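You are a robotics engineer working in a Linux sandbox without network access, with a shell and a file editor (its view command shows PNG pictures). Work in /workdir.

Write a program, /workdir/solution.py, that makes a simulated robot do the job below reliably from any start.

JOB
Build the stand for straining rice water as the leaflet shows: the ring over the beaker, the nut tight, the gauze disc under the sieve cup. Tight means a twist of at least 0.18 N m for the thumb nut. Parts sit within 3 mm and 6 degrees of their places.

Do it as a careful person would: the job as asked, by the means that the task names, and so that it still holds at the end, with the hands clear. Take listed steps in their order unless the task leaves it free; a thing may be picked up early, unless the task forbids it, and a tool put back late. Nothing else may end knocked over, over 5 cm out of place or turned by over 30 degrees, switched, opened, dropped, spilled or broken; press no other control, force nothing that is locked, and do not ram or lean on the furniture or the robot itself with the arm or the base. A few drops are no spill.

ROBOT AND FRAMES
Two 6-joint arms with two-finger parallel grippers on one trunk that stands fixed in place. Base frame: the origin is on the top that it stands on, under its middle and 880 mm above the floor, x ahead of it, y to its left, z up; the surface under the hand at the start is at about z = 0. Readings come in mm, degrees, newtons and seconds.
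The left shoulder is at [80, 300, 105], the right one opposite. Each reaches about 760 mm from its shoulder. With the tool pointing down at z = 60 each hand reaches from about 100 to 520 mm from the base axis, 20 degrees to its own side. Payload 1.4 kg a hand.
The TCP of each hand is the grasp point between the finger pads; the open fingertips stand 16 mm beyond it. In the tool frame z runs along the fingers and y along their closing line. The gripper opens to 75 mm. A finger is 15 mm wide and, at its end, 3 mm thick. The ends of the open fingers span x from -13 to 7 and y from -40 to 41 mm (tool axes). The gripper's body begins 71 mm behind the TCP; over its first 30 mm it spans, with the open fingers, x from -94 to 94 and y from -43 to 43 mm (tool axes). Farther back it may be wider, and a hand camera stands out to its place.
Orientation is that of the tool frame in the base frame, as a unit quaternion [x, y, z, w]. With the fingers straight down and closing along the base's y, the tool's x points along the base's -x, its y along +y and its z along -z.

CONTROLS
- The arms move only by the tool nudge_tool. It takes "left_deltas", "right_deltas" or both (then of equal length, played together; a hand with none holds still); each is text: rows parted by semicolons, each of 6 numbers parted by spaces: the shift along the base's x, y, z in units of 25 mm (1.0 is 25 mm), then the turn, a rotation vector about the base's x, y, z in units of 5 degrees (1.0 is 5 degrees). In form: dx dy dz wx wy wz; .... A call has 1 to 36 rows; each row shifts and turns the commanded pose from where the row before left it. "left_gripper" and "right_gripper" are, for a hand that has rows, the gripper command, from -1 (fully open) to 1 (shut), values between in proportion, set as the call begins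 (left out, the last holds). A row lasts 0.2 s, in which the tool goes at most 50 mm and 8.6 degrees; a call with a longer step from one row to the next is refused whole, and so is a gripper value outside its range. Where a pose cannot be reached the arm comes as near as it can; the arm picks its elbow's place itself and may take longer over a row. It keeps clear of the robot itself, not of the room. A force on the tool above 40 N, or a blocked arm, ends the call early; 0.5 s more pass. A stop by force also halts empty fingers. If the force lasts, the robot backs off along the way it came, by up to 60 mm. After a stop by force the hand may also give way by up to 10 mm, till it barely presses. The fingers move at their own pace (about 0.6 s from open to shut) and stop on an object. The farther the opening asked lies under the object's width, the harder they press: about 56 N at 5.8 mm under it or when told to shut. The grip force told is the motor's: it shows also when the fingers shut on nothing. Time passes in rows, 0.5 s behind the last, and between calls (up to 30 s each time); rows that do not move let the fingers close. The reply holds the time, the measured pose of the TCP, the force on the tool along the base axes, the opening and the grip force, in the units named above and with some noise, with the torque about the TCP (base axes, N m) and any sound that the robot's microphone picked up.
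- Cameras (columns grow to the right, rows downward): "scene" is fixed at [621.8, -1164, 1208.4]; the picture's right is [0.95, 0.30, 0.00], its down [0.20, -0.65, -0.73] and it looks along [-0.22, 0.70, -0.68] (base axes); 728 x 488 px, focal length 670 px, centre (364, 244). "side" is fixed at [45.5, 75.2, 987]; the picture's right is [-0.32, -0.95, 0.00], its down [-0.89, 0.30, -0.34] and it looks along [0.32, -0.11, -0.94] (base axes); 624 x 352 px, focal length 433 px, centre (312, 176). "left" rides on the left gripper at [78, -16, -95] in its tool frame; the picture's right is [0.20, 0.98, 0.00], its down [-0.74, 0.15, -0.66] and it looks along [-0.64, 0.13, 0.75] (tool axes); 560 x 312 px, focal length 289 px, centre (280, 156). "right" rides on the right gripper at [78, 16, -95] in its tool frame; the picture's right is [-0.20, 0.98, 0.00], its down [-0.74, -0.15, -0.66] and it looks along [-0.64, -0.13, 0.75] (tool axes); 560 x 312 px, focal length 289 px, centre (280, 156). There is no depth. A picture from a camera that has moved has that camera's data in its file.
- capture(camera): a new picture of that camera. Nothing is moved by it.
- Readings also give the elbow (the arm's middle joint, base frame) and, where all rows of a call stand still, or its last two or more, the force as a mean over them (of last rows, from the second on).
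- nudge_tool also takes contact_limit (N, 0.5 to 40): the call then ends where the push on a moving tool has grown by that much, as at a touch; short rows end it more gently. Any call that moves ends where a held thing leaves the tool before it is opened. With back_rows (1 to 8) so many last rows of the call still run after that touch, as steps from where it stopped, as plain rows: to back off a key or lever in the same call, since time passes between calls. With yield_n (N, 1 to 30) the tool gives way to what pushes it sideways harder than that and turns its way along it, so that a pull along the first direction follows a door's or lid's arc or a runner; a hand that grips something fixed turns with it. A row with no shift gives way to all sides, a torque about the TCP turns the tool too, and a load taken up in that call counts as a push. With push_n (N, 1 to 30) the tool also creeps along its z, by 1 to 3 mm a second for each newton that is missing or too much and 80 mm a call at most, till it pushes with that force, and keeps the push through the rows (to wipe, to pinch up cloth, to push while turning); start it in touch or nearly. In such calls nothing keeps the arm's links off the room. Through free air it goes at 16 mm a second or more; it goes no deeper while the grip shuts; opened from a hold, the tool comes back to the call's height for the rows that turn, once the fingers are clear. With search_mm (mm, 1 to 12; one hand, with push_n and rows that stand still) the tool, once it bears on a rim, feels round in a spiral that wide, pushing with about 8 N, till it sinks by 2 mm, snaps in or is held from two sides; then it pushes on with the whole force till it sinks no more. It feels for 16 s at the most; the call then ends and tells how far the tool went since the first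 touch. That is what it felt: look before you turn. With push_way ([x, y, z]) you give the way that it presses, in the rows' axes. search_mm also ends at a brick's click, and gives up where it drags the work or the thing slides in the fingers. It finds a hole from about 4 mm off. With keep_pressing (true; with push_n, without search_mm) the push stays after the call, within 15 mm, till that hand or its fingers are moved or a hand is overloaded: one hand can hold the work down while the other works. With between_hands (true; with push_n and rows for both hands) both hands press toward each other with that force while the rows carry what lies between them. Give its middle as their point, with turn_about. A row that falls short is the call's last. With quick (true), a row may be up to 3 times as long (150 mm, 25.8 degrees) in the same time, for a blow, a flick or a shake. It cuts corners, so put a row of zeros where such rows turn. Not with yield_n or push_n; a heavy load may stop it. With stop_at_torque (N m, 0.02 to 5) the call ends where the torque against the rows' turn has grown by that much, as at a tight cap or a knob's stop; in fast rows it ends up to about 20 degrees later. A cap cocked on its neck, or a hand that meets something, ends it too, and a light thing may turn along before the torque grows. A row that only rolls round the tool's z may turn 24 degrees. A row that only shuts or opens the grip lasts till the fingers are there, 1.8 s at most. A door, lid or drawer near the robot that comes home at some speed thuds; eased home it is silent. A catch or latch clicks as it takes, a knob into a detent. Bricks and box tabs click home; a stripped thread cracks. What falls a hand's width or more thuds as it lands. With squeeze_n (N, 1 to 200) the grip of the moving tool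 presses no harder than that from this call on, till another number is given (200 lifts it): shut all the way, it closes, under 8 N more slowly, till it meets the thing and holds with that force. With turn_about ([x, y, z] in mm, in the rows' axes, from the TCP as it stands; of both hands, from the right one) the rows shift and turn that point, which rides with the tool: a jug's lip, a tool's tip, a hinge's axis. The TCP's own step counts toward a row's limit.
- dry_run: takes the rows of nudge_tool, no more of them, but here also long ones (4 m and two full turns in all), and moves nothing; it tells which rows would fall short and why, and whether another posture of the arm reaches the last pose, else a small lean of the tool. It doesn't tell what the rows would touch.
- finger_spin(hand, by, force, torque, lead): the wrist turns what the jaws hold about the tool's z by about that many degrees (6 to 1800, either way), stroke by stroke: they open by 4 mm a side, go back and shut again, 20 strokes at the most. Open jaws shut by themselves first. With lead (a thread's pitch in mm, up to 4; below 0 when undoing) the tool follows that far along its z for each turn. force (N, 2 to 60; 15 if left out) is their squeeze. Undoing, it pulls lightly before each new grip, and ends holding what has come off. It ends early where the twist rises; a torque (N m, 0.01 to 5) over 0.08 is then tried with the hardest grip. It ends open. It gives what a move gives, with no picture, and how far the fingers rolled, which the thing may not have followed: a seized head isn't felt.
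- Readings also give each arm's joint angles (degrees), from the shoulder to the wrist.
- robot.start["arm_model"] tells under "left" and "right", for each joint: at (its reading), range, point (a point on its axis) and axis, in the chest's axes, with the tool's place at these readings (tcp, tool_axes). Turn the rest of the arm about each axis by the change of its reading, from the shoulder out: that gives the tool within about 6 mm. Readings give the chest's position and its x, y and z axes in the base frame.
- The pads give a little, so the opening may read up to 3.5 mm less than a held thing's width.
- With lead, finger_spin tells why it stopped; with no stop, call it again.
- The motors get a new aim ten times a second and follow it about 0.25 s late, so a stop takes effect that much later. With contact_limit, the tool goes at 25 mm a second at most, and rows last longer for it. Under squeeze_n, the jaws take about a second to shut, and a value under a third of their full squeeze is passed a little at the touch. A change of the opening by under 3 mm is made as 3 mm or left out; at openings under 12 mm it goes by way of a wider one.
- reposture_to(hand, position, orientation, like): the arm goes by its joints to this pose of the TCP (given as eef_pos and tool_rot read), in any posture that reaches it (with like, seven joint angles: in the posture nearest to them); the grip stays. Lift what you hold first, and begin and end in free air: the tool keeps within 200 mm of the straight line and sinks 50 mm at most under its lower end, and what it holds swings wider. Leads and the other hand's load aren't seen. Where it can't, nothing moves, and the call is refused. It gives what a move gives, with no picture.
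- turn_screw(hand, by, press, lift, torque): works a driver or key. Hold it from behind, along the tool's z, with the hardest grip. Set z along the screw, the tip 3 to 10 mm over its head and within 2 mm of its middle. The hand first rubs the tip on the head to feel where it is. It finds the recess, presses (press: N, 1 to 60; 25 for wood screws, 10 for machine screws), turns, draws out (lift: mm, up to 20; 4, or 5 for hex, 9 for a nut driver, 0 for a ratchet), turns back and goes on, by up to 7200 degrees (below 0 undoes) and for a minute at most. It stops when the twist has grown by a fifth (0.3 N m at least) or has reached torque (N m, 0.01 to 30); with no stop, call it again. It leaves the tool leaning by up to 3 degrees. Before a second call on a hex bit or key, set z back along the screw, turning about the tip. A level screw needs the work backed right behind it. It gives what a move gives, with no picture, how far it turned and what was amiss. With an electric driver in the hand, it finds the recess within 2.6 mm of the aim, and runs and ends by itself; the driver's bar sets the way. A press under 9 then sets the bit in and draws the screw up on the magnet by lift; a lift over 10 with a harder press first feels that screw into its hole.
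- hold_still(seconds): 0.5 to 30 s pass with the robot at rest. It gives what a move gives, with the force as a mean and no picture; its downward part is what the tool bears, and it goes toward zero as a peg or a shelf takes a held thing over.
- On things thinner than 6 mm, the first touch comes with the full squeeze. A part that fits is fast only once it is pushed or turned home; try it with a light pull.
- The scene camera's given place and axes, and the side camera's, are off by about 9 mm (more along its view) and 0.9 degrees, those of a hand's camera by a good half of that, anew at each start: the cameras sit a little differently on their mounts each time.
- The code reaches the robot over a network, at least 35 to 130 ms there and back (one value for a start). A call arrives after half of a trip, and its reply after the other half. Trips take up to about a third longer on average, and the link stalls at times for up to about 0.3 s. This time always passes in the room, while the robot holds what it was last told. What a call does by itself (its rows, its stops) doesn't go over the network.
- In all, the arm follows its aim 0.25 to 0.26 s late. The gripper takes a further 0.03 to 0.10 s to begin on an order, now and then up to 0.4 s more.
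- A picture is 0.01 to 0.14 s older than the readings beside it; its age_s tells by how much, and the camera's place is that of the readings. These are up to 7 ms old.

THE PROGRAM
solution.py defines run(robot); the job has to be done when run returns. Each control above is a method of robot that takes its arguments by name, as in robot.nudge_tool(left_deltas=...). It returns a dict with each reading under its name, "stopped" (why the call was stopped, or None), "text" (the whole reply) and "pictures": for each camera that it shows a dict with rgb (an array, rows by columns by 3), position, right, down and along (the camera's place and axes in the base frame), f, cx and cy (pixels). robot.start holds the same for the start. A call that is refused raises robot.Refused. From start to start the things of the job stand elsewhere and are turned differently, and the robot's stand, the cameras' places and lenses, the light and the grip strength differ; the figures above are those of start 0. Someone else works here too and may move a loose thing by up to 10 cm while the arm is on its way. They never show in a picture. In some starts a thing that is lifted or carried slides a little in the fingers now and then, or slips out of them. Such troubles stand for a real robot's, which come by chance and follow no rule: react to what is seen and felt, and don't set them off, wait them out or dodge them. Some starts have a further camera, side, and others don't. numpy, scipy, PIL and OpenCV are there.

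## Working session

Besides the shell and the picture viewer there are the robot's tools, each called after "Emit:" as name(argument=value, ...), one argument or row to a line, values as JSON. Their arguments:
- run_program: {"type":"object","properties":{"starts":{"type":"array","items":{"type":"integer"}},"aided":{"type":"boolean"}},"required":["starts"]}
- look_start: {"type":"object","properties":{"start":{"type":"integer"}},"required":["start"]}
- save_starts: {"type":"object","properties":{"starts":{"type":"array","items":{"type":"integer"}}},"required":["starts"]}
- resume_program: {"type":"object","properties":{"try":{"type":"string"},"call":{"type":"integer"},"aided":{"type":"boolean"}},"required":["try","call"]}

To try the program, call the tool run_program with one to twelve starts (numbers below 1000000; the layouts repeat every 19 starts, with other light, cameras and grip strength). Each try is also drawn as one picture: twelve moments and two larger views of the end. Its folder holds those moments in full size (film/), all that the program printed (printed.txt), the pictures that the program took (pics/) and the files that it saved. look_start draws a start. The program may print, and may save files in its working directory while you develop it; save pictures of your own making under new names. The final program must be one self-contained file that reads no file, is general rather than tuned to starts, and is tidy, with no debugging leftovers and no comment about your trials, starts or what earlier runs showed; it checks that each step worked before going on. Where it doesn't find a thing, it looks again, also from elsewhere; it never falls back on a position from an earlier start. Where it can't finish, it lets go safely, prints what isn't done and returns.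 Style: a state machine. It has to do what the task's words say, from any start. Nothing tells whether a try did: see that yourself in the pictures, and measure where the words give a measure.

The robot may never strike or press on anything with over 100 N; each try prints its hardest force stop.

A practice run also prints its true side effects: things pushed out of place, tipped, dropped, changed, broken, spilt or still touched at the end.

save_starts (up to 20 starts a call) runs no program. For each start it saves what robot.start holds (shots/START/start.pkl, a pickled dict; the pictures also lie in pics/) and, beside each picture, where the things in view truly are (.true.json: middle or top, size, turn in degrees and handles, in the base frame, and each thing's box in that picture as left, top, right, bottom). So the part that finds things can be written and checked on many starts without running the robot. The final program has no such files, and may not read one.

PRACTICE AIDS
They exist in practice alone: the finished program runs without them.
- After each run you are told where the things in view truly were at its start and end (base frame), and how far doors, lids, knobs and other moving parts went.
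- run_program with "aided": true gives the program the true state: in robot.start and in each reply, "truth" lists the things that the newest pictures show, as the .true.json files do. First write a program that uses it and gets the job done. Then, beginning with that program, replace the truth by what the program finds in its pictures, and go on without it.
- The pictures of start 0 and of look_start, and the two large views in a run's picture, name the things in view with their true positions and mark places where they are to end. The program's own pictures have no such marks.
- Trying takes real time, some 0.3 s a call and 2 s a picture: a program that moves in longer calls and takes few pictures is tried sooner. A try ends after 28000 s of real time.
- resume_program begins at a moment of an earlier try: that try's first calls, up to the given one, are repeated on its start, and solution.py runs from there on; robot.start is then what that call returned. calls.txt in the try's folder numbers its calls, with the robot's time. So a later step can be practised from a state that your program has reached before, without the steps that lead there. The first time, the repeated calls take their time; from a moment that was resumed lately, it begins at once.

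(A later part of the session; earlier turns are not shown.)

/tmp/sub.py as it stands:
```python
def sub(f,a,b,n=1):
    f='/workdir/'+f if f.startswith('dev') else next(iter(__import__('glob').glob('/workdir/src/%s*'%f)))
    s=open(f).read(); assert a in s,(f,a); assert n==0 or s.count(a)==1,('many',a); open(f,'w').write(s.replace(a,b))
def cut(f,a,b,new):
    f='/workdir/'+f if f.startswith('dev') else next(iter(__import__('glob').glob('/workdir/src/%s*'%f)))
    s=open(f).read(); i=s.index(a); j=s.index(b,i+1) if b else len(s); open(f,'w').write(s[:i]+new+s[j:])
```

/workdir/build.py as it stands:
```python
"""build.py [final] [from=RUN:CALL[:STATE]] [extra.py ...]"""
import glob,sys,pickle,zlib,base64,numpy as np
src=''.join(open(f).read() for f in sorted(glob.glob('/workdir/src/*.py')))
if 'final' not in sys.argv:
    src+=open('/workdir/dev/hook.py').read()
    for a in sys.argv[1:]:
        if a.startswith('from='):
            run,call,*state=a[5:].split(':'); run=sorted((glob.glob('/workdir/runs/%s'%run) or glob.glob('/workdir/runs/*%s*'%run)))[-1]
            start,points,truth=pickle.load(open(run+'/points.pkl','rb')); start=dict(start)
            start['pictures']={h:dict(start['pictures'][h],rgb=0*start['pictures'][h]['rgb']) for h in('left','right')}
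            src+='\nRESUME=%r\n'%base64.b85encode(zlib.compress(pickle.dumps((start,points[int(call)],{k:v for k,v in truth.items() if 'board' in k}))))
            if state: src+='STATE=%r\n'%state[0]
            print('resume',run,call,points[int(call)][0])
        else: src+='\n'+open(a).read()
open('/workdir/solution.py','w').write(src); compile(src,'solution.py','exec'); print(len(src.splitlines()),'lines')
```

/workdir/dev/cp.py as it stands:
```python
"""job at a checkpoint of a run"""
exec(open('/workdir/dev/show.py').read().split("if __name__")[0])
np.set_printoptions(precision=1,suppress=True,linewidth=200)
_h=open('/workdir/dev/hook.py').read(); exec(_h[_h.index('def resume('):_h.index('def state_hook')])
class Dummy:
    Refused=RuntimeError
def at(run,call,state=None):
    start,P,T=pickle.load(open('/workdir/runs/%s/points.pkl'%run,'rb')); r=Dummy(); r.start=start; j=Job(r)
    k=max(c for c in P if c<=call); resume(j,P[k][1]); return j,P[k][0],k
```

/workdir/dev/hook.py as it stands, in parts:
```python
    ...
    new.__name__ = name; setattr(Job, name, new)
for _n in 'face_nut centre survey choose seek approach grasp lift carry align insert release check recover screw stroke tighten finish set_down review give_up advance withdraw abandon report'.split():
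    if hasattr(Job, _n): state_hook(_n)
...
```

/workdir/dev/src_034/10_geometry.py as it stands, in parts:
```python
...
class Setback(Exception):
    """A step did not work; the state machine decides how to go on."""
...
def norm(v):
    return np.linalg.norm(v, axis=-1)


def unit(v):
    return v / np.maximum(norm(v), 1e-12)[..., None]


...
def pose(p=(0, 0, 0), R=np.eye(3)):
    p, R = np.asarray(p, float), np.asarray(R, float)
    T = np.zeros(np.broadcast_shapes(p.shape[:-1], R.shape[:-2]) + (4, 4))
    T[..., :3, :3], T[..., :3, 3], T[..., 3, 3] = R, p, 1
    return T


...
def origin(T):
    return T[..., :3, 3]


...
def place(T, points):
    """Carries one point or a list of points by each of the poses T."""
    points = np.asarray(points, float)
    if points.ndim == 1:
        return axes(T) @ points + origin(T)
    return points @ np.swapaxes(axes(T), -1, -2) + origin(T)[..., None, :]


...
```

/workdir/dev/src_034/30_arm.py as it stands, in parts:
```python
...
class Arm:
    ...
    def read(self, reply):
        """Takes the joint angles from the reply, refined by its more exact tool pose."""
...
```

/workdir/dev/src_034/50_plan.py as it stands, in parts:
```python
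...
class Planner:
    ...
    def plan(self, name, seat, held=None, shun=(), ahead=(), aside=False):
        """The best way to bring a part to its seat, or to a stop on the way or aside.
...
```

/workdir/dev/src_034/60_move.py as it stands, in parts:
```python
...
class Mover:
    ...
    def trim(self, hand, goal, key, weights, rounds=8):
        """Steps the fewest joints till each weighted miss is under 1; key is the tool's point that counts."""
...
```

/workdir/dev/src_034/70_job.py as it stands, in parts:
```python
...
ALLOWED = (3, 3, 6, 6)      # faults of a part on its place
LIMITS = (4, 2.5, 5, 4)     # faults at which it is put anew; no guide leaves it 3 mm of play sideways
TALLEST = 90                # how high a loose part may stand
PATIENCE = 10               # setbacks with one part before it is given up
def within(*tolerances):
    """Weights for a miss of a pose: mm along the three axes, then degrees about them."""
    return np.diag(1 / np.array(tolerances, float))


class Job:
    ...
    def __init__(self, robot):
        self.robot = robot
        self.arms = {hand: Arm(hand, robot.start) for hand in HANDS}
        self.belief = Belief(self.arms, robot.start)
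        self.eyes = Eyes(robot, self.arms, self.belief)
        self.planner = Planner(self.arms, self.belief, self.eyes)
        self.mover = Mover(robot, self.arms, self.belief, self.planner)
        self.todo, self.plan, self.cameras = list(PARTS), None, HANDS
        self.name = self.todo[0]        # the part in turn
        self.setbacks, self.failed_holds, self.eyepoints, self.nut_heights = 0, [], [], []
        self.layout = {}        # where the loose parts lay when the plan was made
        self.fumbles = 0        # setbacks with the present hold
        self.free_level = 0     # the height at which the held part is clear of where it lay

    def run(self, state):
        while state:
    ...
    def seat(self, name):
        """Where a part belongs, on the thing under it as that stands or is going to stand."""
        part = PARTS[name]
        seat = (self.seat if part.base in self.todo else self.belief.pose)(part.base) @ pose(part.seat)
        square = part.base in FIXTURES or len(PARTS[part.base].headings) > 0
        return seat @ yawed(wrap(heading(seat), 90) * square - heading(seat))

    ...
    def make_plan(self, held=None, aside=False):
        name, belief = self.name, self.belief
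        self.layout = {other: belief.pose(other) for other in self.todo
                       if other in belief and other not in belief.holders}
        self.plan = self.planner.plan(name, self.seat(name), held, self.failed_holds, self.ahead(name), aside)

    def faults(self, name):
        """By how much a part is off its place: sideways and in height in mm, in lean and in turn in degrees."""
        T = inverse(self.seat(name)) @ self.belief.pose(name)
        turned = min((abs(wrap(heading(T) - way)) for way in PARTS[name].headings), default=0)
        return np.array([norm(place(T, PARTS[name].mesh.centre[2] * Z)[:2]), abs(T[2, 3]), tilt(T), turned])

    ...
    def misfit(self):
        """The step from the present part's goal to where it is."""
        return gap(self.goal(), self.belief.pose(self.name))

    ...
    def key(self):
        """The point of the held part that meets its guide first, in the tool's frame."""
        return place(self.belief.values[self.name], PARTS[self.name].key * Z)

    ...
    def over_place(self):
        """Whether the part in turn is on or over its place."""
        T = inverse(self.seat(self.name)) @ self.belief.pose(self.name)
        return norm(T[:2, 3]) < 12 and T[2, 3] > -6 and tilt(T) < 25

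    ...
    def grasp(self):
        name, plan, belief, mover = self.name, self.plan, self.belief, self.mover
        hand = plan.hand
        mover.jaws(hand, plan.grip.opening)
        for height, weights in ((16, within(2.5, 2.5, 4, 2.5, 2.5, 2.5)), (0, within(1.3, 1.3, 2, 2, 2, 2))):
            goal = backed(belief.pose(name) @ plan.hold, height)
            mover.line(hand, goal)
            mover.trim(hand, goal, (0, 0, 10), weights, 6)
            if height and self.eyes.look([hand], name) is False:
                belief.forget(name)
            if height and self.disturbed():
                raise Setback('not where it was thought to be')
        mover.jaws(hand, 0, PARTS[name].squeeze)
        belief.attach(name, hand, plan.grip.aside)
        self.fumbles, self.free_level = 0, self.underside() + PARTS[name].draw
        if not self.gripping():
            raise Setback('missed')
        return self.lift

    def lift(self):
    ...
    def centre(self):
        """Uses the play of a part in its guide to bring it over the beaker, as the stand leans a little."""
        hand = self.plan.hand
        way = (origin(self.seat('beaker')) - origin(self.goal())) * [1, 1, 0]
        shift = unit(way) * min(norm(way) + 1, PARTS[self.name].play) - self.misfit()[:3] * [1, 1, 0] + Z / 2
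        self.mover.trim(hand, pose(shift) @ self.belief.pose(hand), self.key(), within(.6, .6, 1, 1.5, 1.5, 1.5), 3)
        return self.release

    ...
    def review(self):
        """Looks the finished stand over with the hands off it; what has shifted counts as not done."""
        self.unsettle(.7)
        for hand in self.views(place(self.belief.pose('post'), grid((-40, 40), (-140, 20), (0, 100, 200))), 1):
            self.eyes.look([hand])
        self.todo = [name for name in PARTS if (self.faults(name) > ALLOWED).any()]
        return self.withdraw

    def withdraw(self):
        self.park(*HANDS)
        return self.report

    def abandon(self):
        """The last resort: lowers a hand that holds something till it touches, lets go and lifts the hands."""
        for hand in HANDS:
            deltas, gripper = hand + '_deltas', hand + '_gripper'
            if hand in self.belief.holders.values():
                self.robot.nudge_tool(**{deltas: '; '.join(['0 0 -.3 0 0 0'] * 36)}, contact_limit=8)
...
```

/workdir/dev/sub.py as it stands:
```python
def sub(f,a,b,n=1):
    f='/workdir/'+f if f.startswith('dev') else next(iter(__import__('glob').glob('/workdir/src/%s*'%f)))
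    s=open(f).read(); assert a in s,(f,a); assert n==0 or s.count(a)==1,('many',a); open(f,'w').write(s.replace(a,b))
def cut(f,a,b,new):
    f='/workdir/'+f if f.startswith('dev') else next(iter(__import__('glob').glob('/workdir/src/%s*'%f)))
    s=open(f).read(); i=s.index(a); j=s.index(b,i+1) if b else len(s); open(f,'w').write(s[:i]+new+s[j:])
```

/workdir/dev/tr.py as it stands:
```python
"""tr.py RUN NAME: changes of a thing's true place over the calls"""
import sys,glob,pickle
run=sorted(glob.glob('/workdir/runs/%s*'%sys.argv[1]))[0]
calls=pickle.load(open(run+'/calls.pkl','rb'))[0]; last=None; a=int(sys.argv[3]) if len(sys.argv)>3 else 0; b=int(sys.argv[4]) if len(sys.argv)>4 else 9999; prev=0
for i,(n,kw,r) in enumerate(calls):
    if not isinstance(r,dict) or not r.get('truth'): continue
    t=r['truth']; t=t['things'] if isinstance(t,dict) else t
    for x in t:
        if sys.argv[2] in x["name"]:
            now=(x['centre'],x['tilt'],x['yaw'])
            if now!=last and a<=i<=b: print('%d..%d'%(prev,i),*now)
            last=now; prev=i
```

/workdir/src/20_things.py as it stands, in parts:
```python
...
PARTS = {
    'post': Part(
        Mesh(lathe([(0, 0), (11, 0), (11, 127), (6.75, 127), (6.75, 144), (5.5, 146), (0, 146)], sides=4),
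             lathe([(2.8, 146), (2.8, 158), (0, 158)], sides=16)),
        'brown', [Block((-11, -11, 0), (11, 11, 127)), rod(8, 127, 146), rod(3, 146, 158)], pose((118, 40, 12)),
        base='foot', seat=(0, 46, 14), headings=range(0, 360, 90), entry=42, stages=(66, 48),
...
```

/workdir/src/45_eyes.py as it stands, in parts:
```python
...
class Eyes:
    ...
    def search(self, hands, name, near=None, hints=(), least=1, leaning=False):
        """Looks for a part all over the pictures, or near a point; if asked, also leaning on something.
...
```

```bash
cd /workdir && cat > dev/cen.py <<'E'
import glob,re,sys,numpy as np
for part in sys.argv[1].split(','):
  for d in sorted(sum((glob.glob('/workdir/runs/%s*'%a) for a in sys.argv[2:]),[])):
    L=open(d+'/log.txt').read().splitlines()
    for i,l in enumerate(L):
        if "== centre ['%s']"%part in l:
            pre=re.search(r'TRUE \[(.*?)\]',L[i-1]); tr=next((x for x in L[i+1:i+4] if 'trim' in x),'')
            dn=next((x for x in L[i+1:i+25] if 'DONE' in x),''); post=re.search(r'TRUE \[(.*?)\]',dn)
            n=np.array([20,-50.1 if part=='cup' else -28])
            f=lambda m: (np.array(m.group(1).replace('.',' ').split(),float)[:2]-n).round() if m else None
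            print(part,d[-11:],f(pre),re.sub(r'\s+',' ',tr[4:])[:60],'->',f(post))
E
python3 dev/cen.py lid 031 032 033 035
```

```text
lid 031_start37 [ 1. -2.] trim False 3 [ 0.9 -0.4 0.3 -0.2 -0. -0.1] -> [ 0. -2.]
lid 031_start41 [-1. -5.] trim True 2 [-0.5 -0.3 -0.2 0.4 -0. 0.4] -> [-2. -3.]
lid 031_start51 [-1. -2.] trim True 3 [-0.3 -0.5 -0.3 0.2 -0.3 0.2] -> [-1. -1.]
lid 031_start54 [-1. -3.] trim False 3 [-0.4 -1.5 -0.7 0.3 -0.1 0.2] -> [ 1. -3.]
lid 031_start56 [ 0. -4.] trim False 3 [ 0.7 -0.6 -0.1 0.3 -0.3 0.2] -> [ 0. -3.]
lid 031_start57 [ 0. -5.] trim False 3 [-0.7 -1.8 -0.6 0.2 -0.1 0.1] -> [ 0. -5.]
lid 031_start58 [ 0. -3.] trim False 3 [-0.4 -1.8 -0.1 0.1 -0.1 0.1] -> [ 0. -3.]
lid 032_start55 [ 0. -1.] trim False 4 [-0.2 -1.4 -0.2 0. -0.1 0.2] -> [ 0. -1.]
lid 032_start59 [ 0. -2.] trim False 4 [ 0.1 -1.1 -0.3 0.4 -0.4 0.3] -> [ 1. -1.]
lid 032_start60 [ 0. -2.] trim False 4 [-0.3 -1.1 -0.5 0.3 -0.1 0.2] -> [ 0. -1.]
lid 032_start61 [ 2. -3.] trim True 3 [0.1 0. 0.7 0.3 0.2 0.2] -> [-1.  0.]
lid 032_start62 [ 0. -2.] trim True 4 [-0. -0.4 -0.5 0.6 -0.3 0.3] -> [-3. -4.]
lid 032_start63 [ 0. -2.] trim False 4 [ 0.3 -1. 0.2 0.3 -0.2 -0. ] -> [ 0. -1.]
lid 032_start66 [ 1. -3.] trim False 4 [ 0.1 -1.3 -0.3 0.2 0.1 -0.2] -> [ 0. -2.]
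lid 032_start67 [ 0. -3.] trim True 3 [ 0. -0.1 0.8 0.2 -0.4 0.3] -> [-1.  0.]
lid 033_start64 [ 2. -4.] trim False 4 [0. 0.7 1.2 0.4 0. 0.5] -> [0. 0.]
lid 033_start65 [ 1. -3.] trim True 3 [ 0.4 -0.6 -0.5 0.2 0.3 0.1] -> [-1. -1.]
lid 033_start69 [ 1. -2.] trim False 4 [-0.8 0.6 0.1 0.5 -0. 0.2] -> [0. 1.]
lid 033_start70 [ 1. -3.] trim True 3 [-0. 0.1 0.7 0.1 0.1 -0.1] -> [ 0. -1.]
lid 033_start71 [ 1. -1.] trim False 4 [ 0.8 -1. -0.4 -0.1 0.2 -0.2] -> [ 0. -2.]
lid 033_start72 [ 1. -2.] trim True 3 [-0.4 -0. 0.7 0.4 0.1 -0.3] -> [-2.  0.]
lid 033_start73 [ 0. -1.] trim False 4 [ 0. -0.9 -0.7 0.2 -0.1 0.1] -> [1. 0.]
lid 033_start74 [ 1. -1.] trim True 3 [ 0.3 -0.5 -0.4 0.2 0.2 0. ] -> [2. 0.]
lid 033_start75 [ 2. -4.] trim False 4 [-0.1 0.2 1. 0.5 0.3 0.1] -> [-1. -1.]
lid 035_start77 [ 1. -2.] trim False 4 [ 0.8 -0.8 -0.5 -0.1 0.3 0.1] -> [ 0. -2.]
lid 035_start80 [ 1. -4.] trim False 4 [-0.2 -2. -0.5 0.6 -0.5 0.4] -> [-3. -3.]
```

```bash
cd /workdir && export OMP_NUM_THREADS=1 OPENBLAS_NUM_THREADS=1 && grep -n -B3 -A12 "== centre \['lid'\]" runs/032_start62/log.txt | cut -c1-200; python3 dev/tr.py 032_start62 'sieve lid' | tail -8;  python3 dev/tr.py 035_start80 'sieve lid' | tail -8; python3 dev/tr.py 035_start80 'ring arm' | tail -8; python3 dev/tr.py 035_start80 'square post' | tail -8
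```

```text
621-722 dip/press (np.float64(9.106575472803797), 4) [ 0.3 -1.4  1.4  1.2  1.4  0.2]
622-724 dip/press (4,) [-0.1 -1.1  0.5  1.   1.4  0.2]
623-725 look l lid True misfit [ 0.3 -0.7  0.4  0.4  0.6  0.1] slip [-1.4 -0.1  0.9  0.4 -4.4  0.3] TRUE [ 20. -30. 229.] t1 y-88.0 err [ 0.1  0.3 -0.4] t1 | fix=0.62 lid=0.48(1.5)
624:725 == centre ['lid'] t=1456.3
625-729 trim True 4 [-0.  -0.4 -0.5  0.6 -0.3  0.3]
626-729 == release ['lid'] t=1461.1
627-730 jaws l (40,) 40.4
628-731 line l off [ 1.8 -0.6  1.  -0.2 -0.4  0.2] F [-2.6  1.6 -3.2] w 40.4
629-733 jaws l (75,) 75.0
630-733 == check ['lid'] t=1466.3
631-734 look l lid True at [ 18.4 -29.7 212.9   0.7  -0.2   1.2] TRUE [ 17. -32. 229.] t1 y-88.0 err [ 1.4  2.1 -0.6] t1 | fix=0.60 lid=0.61(1.9)
632-734 DONE lid [1.5 0.4 0.2 0. ] TRUE [ 17. -32. 229.] t1 y-88.0 err [ 1.4  2.1 -0.6] t1
633-734 == advance ['lid'] t=1466.3
634-734 route l 2 to [-174.  297.  203.] [-15. -32. 110.  78.  90.   0.]
635-736 == review ['lid'] t=1473.7
636-736 route r 2 to [   8. -152.  195.] [ 21.  19.  68.  79.  58. -64.]
720..721 [404.0, 16.0, 237.0] 2 -88.0
721..722 [406.0, 15.0, 229.0] 2 -88.0
722..723 [405.0, 15.0, 228.0] 1 -88.0
723..724 [405.0, 15.0, 229.0] 1 -88.0
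726..727 [406.0, 15.0, 229.0] 1 -88.0
727..728 [406.0, 16.0, 229.0] 1 -88.0
729..730 [402.0, 13.0, 228.0] 1 -88.0
730..731 [402.0, 13.0, 229.0] 1 -88.0
762..763 [404.0, -35.0, 229.0] 2 -53.0
763..764 [404.0, -35.0, 229.0] 1 -53.0
764..765 [406.0, -37.0, 228.0] 1 -52.0
769..770 [406.0, -37.0, 229.0] 1 -52.0
770..771 [403.0, -33.0, 230.0] 1 -52.0
771..772 [405.0, -34.0, 228.0] 1 -52.0
773..774 [402.0, -36.0, 228.0] 1 -52.0
774..775 [402.0, -36.0, 229.0] 1 -52.0
704..705 [406.0, -11.0, 162.0] 1 -91.0
705..706 [406.0, -10.0, 162.0] 1 -91.0
708..709 [405.0, -9.0, 163.0] 1 -91.0
709..710 [404.0, -8.0, 163.0] 0 -91.0
710..711 [404.0, -9.0, 163.0] 0 -91.0
711..712 [405.0, -10.0, 162.0] 1 -91.0
764..765 [406.0, -10.0, 162.0] 1 -91.0
765..766 [405.0, -10.0, 162.0] 1 -91.0
616..617 [405.0, 40.0, 105.0] 1 -90.0
704..705 [406.0, 40.0, 105.0] 1 -90.0
708..709 [405.0, 41.0, 105.0] 1 -90.0
709..710 [405.0, 41.0, 105.0] 0 -90.0
710..711 [405.0, 41.0, 105.0] 0 -91.0
711..712 [405.0, 40.0, 105.0] 1 -90.0
763..764 [406.0, 40.0, 105.0] 1 -90.0
770..771 [405.0, 40.0, 105.0] 1 -90.0
```

```bash
cd /workdir && export OMP_NUM_THREADS=1 OPENBLAS_NUM_THREADS=1 && cat dev/endb.py; sed -n 1,40p dev/lost.py | cut -c1-220; python3 dev/endb.py 033 035 032 | cut -c1-250
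```

```text
"""endb.py RUN...: believed and true offsets of the top parts from over the beaker, at the end"""
exec(open('/workdir/dev/cp.py').read())
for d in sorted(sum((glob.glob('/workdir/runs/%s*'%a) for a in sys.argv[1:]),[])):
    run=os.path.basename(d); j,s,k=at(run,9999)
    if j.todo: continue
    T=pickle.load(open(d+'/points.pkl','rb'))[2]; b=np.array(T['strainer parts board']['centre'])*[1,1,0]; out=[]
    for n,t in (('cone','filter cone'),('lid','sieve lid')):
        c=place(j.belief.pose(n),PARTS[n].mesh.centre[2]*Z)
        out.append('%s belief %s true %s'%(n,(c-origin(j.seat('beaker')))[:2],(np.array(T[t]['centre'])-b-(20,-28,0))[:2]))
    print(run,*out,[round(j.faults(n)[0],1) for n in PARTS])
"""lost.py [RUN...]: replays the search for dropped parts on the first pictures that showed their place"""
exec(open('/workdir/dev/show.py').read().split("if __name__")[0])
import re,time
np.set_printoptions(precision=1,suppress=True,linewidth=200)
TN={'post':'square post','cone':'filter cone','lid':'sieve lid','nut':'thumb nut','disc':'gauze disc','ring':'ring arm','cup':'sieve cup','beaker':'measuring beaker'}
def cases(run):
    log=open(find(run)+'/log.txt').read().splitlines(); R=None
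    for i,l in enumerate(log):
        if ' DROP ' in l or 'left the tool' in l:
            call=int(l.split()[0]); name=next(re.search(r"== recover \['(\w+)",m)[1] for m in log[i:] if '== recover' in m)
            end=next((int(m.split()[0]) for m in log[i:] if '== grasp' in m),10**6); R=R or Rec(run)
            hand='left' if 'left_deltas' in R.calls[call][1] else 'right'
            snaps=[n for n in R.snaps if call<n['call']<=end]; true=None; kept=[]; j=None
            for n in snaps:
                t=n['truth'].get(TN[name])
                if t and t['call']>call: true=t; B=np.array(n['truth']['strainer parts board']['centre'])*[1,1,0]; break
            if not true: continue
            c=np.array(true['centre'])-B
            for n in snaps[:10]:
                k=R.job(n)
                if name in k.belief: k.belief.forget(name)
                v=k.eyes.keep(n['hands'][0]); px=v.pixels(c[None])
                if v.holds(px,25)[0] and v.depths(k.eyes.bodies(name,'board',*HANDS),px)[0]>v.local(c)[2]-10: kept.append(v); j=k
                if len(kept)==VIEWS: break
            if j: yield run,call,name,j,kept,np.array(R.calls[call][2][hand+'_eef_pos'])-B,c,true['tilt']
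VIEWS=int(os.environ.get('VIEWS',2))
def score(j,name,c,t):
    if name not in j.belief: return 'NONE'
    T=j.belief.pose(name); e=norm(place(T,PARTS[name].mesh.centre)-c)
    return ('ok ' if e<5 and abs(tilt(T)-t)<8 else 'BAD')+' e%.0f t%.0f'%(e,tilt(T))
if __name__=='__main__':
    for run in sys.argv[1:]:
        for run,call,name,j,kept,near,c,t in cases(run):
            if os.environ.get('ONLY',name)!=name: continue
            t0=time.time(); j.eyes.search(kept,name,near,[j.seat(name)],leaning=True)
            print(run,call,name,'views',len(kept),'true',c,t,'=>',score(j,name,c,t),'%.0fs'%(time.time()-t0),flush=True)
032_start55 cone belief [-1.1 -1. ] true [-1. -1.] lid belief [ 0.1 -0.8] true [ 0. -1.] [np.float64(0.8), np.float64(0.6), np.float64(0.3), np.float64(0.6), np.float64(0.5), np.float64(0.7), np.float64(1.0), np.float64(0.9)]
032_start59 cone belief [-0.7 -1.4] true [-1. -1.] lid belief [ 1.  -0.8] true [ 1. -1.] [np.float64(1.3), np.float64(1.1), np.float64(0.3), np.float64(0.7), np.float64(0.1), np.float64(0.5), np.float64(1.0), np.float64(1.2)]
032_start60 cone belief [-0.6 -0.8] true [ 0. -1.] lid belief [ 0.7 -1.1] true [ 0. -1.] [np.float64(1.2), np.float64(0.6), np.float64(0.6), np.float64(1.0), np.float64(0.8), np.float64(0.5), np.float64(0.4), np.float64(0.9)]
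032_start61 cone belief [-0.4 -0.7] true [ 0. -1.] lid belief [-0.2 -0.4] true [-1.  0.] [np.float64(1.3), np.float64(1.0), np.float64(0.6), np.float64(1.0), np.float64(0.7), np.float64(0.6), np.float64(0.8), np.float64(1.2)]
032_start62 cone belief [-2.  -1.2] true [-1. -2.] lid belief [-3.4 -3.3] true [-3. -4.] [np.float64(1.6), np.float64(0.8), np.float64(0.9), np.float64(1.3), np.float64(1.5), np.float64(2.0), np.float64(0.6), np.float64(1.9)]
032_start63 cone belief [-0.9 -1.1] true [-1. -1.] lid belief [ 0.1 -0.7] true [ 0. -1.] [np.float64(1.1), np.float64(0.7), np.float64(0.3), np.float64(0.5), np.float64(0.3), np.float64(0.8), np.float64(0.4), np.float64(0.9)]
032_start66 cone belief [-0.6 -1.6] true [-1. -1.] lid belief [ 0.2 -2.1] true [ 0. -2.] [np.float64(1.3), np.float64(0.6), np.float64(0.7), np.float64(1.1), np.float64(0.9), np.float64(1.2), np.float64(0.9), np.float64(0.3)]
032_start67 cone belief [-1.6 -1.2] true [-1. -1.] lid belief [-0.7 -0.1] true [-1.  0.] [np.float64(1.2), np.float64(1.1), np.float64(0.3), np.float64(0.5), np.float64(0.6), np.float64(0.2), np.float64(0.9), np.float64(1.1)]
033_start64 cone belief [-0.1 -1.6] true [ 0. -1.] lid belief [ 0.5 -0.3] true [0. 0.] [np.float64(1.1), np.float64(0.7), np.float64(0.3), np.float64(0.5), np.float64(0.6), np.float64(0.8), np.float64(0.7), np.float64(1.5)]
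033_start65 cone belief [-0.6 -0.6] true [-1. -1.] lid belief [-1.1 -0.3] true [-1. -1.] [np.float64(1.0), np.float64(0.8), np.float64(0.3), np.float64(0.3), np.float64(0.7), np.float64(1.1), np.float64(0.6), np.float64(0.9)]
033_start69 cone belief [-0.5 -0.8] true [0. 0.] lid belief [-0.8  0.6] true [0. 1.] [np.float64(1.1), np.float64(0.8), np.float64(0.4), np.float64(0.6), np.float64(0.5), np.float64(0.1), np.float64(1.2), np.float64(1.2)]
033_start70 cone belief [ 0.2 -1.1] true [0. 0.] lid belief [-0.  -1.5] true [ 0. -1.] [np.float64(1.4), np.float64(0.6), np.float64(0.7), np.float64(1.0), np.float64(0.1), np.float64(1.0), np.float64(0.8), np.float64(0.7)]
033_start71 cone belief [ 0.4 -0.4] true [0. 0.] lid belief [ 0.7 -1.7] true [ 0. -2.] [np.float64(1.1), np.float64(0.6), np.float64(0.5), np.float64(0.7), np.float64(0.6), np.float64(0.1), np.float64(0.8), np.float64(1.1)]
033_start72 cone belief [-0.6 -0.8] true [-1.  0.] lid belief [-1.3 -0.4] true [-2.  0.] [np.float64(1.1), np.float64(0.9), np.float64(0.7), np.float64(0.9), np.float64(0.4), np.float64(0.6), np.float64(0.5), np.float64(0.9)]
033_start73 cone belief [-0.3 -0.4] true [0. 0.] lid belief [ 0.7 -0.3] true [1. 0.] [np.float64(1.0), np.float64(0.6), np.float64(0.4), np.float64(0.4), np.float64(0.6), np.float64(1.8), np.float64(0.8), np.float64(0.6)]
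033_start74 cone belief [-0.1 -0.7] true [0. 0.] lid belief [ 1.7 -0.1] true [2. 0.] [np.float64(1.2), np.float64(0.6), np.float64(0.3), np.float64(0.5), np.float64(0.8), np.float64(1.2), np.float64(1.4), np.float64(0.6)]
033_start75 cone belief [-0.9 -1. ] true [-1. -1.] lid belief [-0.6 -0.8] true [-1. -1.] [np.float64(1.2), np.float64(0.9), np.float64(0.8), np.float64(1.0), np.float64(0.4), np.float64(0.9), np.float64(0.4), np.float64(1.0)]
035_start77 cone belief [-0.3 -0.8] true [0. 0.] lid belief [ 0.1 -1.6] true [ 0. -2.] [np.float64(1.2), np.float64(0.6), np.float64(0.6), np.float64(0.9), np.float64(0.2), np.float64(0.9), np.float64(1.5), np.float64(1.1)]
035_start80 cone belief [-1.5 -1.3] true [-1. -1.] lid belief [-3.3 -3.1] true [-3. -3.] [np.float64(1.1), np.float64(0.7), np.float64(0.5), np.float64(0.8), np.float64(0.6), np.float64(0.6), np.float64(0.5), np.float64(1.6)]
```

```bash
cd /workdir && export OMP_NUM_THREADS=1 OPENBLAS_NUM_THREADS=1 && python3 - <<'E'
exec(open('/workdir/dev/sub.py').read())
sub('70','''        """Uses the play of a part in its guide to bring it over the beaker, as the stand leans a little."""
''','''        """Lifts a part just off its seat and uses its play to bring it over the beaker, as the stand leans a little."""
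''')
sub('70','''        shift = unit(way) * min(norm(way) + 1, PARTS[self.name].play) - self.misfit()[:3] * [1, 1, 0] + Z / 2
        self.mover.trim(hand, pose(shift) @ self.belief.pose(hand), self.key(), within(.6, .6, 1, 1.5, 1.5, 1.5), 3)
''','''        shift = unit(way) * min(norm(way) + 1, PARTS[self.name].play) - self.misfit()[:3] + 1.7 * Z
        self.mover.trim(hand, pose(shift) @ self.belief.pose(hand), self.key(), within(.7, .7, 1, 1.5, 1.5, 1.5), 4)
''')
sub('70','''            raise Setback('missed')
        return self.lift
''','''            raise Setback('missed')
        return self.centre if self.touch_ups and plan.stop is None and self.over_place() else self.lift
''')
sub('70','''        self.todo = [name for name in PARTS if (self.faults(name) > ALLOWED).any()]
        return self.withdraw
''','''        self.todo = [name for name in PARTS if (self.faults(name) > ALLOWED).any()]
        top = place(self.belief.pose('lid'), PARTS['lid'].mesh.centre[2] * Z)
        plumb = norm((top - origin(self.seat('beaker')))[:2]) < PLUMB
        return self.withdraw if self.todo or plumb or self.touch_ups > 2 else self.touch_up

    def touch_up(self):
        """Takes the lid by its knob again, to draw the whole stack over the beaker."""
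        self.todo, self.touch_ups = ['lid'], self.touch_ups + 1
        self.make_plan()
        self.cameras = [self.plan.hand]
        return self.approach
''')
sub('70','''TALLEST = 90 ''','''PLUMB = 2.4                 # how far the top of the stack may stand beside the beaker's axis
TALLEST = 90 ''')
sub('70','''        self.free_level = 0     # the height at which the held part is clear of where it lay
''','''        self.free_level = 0     # the height at which the held part is clear of where it lay
        self.touch_ups = 0
''')
E
sed -i "s/for _n in 'face_nut centre/for _n in 'touch_up face_nut centre/" dev/hook.py; awk 'length>120{print FILENAME": "FNR}' src/*; python3 build.py from=035_start80:783
```

```text
resume /workdir/runs/035_start80 783 review
2601 lines
```

Emit:
resume_program(
  try="035_start80",
  call=783,
  aided=true,
)

```text
start 80: the program ran to its end; ended at 1589 s after 44 calls; force stops 0; side effects: none; picture: runs/036_start80/film.png
truly, at the start (base frame, mm): square post middle [503.0, 35.0, 91.0], turned -90.0 degrees; measuring beaker middle [155.0, 100.0, 27.0], turned 101.0 degrees; ring arm middle [285.0, -5.0, 30.0], turned -90.0 degrees; filter cone middle [490.0, 150.0, 60.0], turned -90.0 degrees; gauze disc middle [382.0, 150.0, 21.0], turned -90.0 degrees; sieve cup middle [415.0, -157.0, 29.0], turned 0.0 degrees; sieve lid middle [269.0, -151.0, 28.0], turned -54.0 degrees; thumb nut middle [533.0, -104.0, 20.0], turned -168.0 degrees; saucepan middle [353.0, -321.0, 42.0], turned -175.0 degrees; kitchen scale middle [290.0, 315.0, 9.0], turned -88.0 degrees; kitchen scale tare button middle [206.0, 257.0, 19.0], slid to -0.0 (shut 0.0, open 2.0); plastic jar middle [455.0, 488.0, 309.0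], turned -90.0 degrees; steel bowl middle [325.0, -565.0, 26.0], turned -90.0 degrees; stand foot middle [405.0, -5.0, 40.0], turned -90.0 degrees; strainer parts board middle [385.0, -5.0, 35.0], turned -90.0 degrees; funnel middle [615.0, -550.0, 41.0], turned -50.0 degrees
truly, at the end (base frame, mm): square post middle [405.0, 40.0, 105.0], turned -90.0 degrees; measuring beaker middle [405.0, -32.0, 69.0], turned -31.0 degrees; ring arm middle [405.0, -10.0, 162.0], turned -91.0 degrees; filter cone middle [404.0, -34.0, 152.0], turned -102.0 degrees; gauze disc middle [404.0, -34.0, 174.0], turned -92.0 degrees; sieve cup middle [404.0, -56.0, 203.0], turned -90.0 degrees; sieve lid middle [404.0, -35.0, 229.0], turned -53.0 degrees; thumb nut middle [405.0, 39.0, 181.0], turned 174.0 degrees; kitchen scale tare button middle [206.0, 257.0, 19.0], slid to -0.0 (shut 0.0, open 2.0); kitchen scale middle [290.0, 315.0, 9.0], turned -88.0 degrees; saucepan middle [353.0, -321.0, 42.0], turned -175.0 degrees; steel bowl middle [325.0, -565.0, 26.0], turned -90.0 degrees; plastic jar middle [455.0, 488.0, 309.0], turned -90.0 degrees; stand foot middle [405.0, -5.0, 40.0], turned -90.0 degrees; strainer parts board middle [385.0, -5.0, 35.0], turned -90.0 degrees; strainer middle [303.0, -722.0, 20.0], turned -170.0 degrees
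truly, parts that move: kitchen scale tare button slides from 0 (shut) to 2 (open) mm: -0 at the start, -0 to -0 on the way, -0 at the end
The stand is built.
calls 45 pictures 8 cpu 4
```

```bash
cd /workdir && export OMP_NUM_THREADS=1 OPENBLAS_NUM_THREADS=1 && ./L 036_start80 0 60 170 | grep -v route; python3 dev/tr.py 036_start80 'sieve lid' | tail -12
```

```text
 0 == review ['lid'] t=0.0
 3 look r None None | fix=0.41
 8 look l None None | fix=0.51
 8 == touch_up ['lid'] t=1523.8
 8 plan right pitch 40 bearing 31 > 29 
 8 == approach ['lid'] t=1523.8
 13 look r lid True at [17.1 -30.8 213.7 0.7 -0.5 1.1] TRUE [17 -31 229] t1 y-52.0 err [0 0 0.2] t1 | fix=0.70 lid=0.68(2.1)
 16 look r lid True at [16.9 -30.8 213.6 0.9 -0.3 1.1] TRUE [17 -31 229] t1 y-52.0 err [-0.1 0 0.1] t1 | fix=0.54 lid=0.58(1.8) cup=0.39 cup=0.42
 16 search lid True [17 -30.7 213.5 1 -0.2 0.3] TRUE [17 -31 229] t1 y-52.0 err [-0.1 0 0] t1 | lid=0.59(1.8) lid=0.23(0.7)
 16 == grasp ['lid'] t=1539.8
 18 jaws r (40,) 40.0
 19 line r off [-1.2 -1 1.7 0.1 -0.3 -0.2] F [1.9 2.3 2.2] w 40.0
 19 trim True 0 [-1.2 -1 1.7 0.1 -0.3 -0.2]
 20 look r lid True at [17.1 -30.7 213.6 0.9 -0.5 0.9] TRUE [17 -31 229] t1 y-52.0 err [-0.1 0.1 0.1] t1 | fix=0.51 lid=0.50(1.5) cup=0.51 cup=0.50
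 22 line r off [-1.2 0 1.5 0 0 0.1] F [1.1 1.1 1.6] w 40.0
 22 trim True 0 [-1.2 0 1.5 0 0 0.1]
 24 jaws r (0, 30) 16.4
 24 == centre ['lid'] t=1550.2
 27 trim True 3 [0 -0.6 0.9 0.7 -0.7 -0.1]
 27 == release ['lid'] t=1553.5
 28 jaws r (40,) 40.3
 29 line r off [-0.6 0.3 -1.4 0 0.1 0.1] F [-1.3 -1.8 -2.8] w 40.3
 31 jaws r (75,) 74.9
 31 == check ['lid'] t=1558.5
 32 look r lid True at [19.3 -29 213.9 0.9 -0.5 0.7] TRUE [19 -30 229] t1 y-53.0 err [0.1 0.7 0.4] t1 | fix=0.53 lid=0.57(1.7) cup=0.45 cup=0.44
 32 DONE lid [1 0.7 0.3 0] TRUE [19 -30 229] t1 y-53.0 err [0.1 0.7 0.4] t1
 32 == advance ['lid'] t=1558.5
 34 == review ['lid'] t=1565.5
 37 look r None None | fix=0.42
 42 look l None None | fix=0.52
 42 == withdraw ['lid'] t=1583.2
 44 == report ['lid'] t=1588.5
0..0 [269.0, -151.0, 28.0] 0 -54.0
0..1 [402.0, -36.0, 229.0] 1 -52.0
23..24 [401.0, -36.0, 229.0] 1 -52.0
24..25 [403.0, -34.0, 230.0] 1 -52.0
26..27 [405.0, -34.0, 231.0] 2 -52.0
27..28 [404.0, -35.0, 229.0] 1 -53.0
```

```bash
cd /workdir && python3 build.py
```

```text
2599 lines
```

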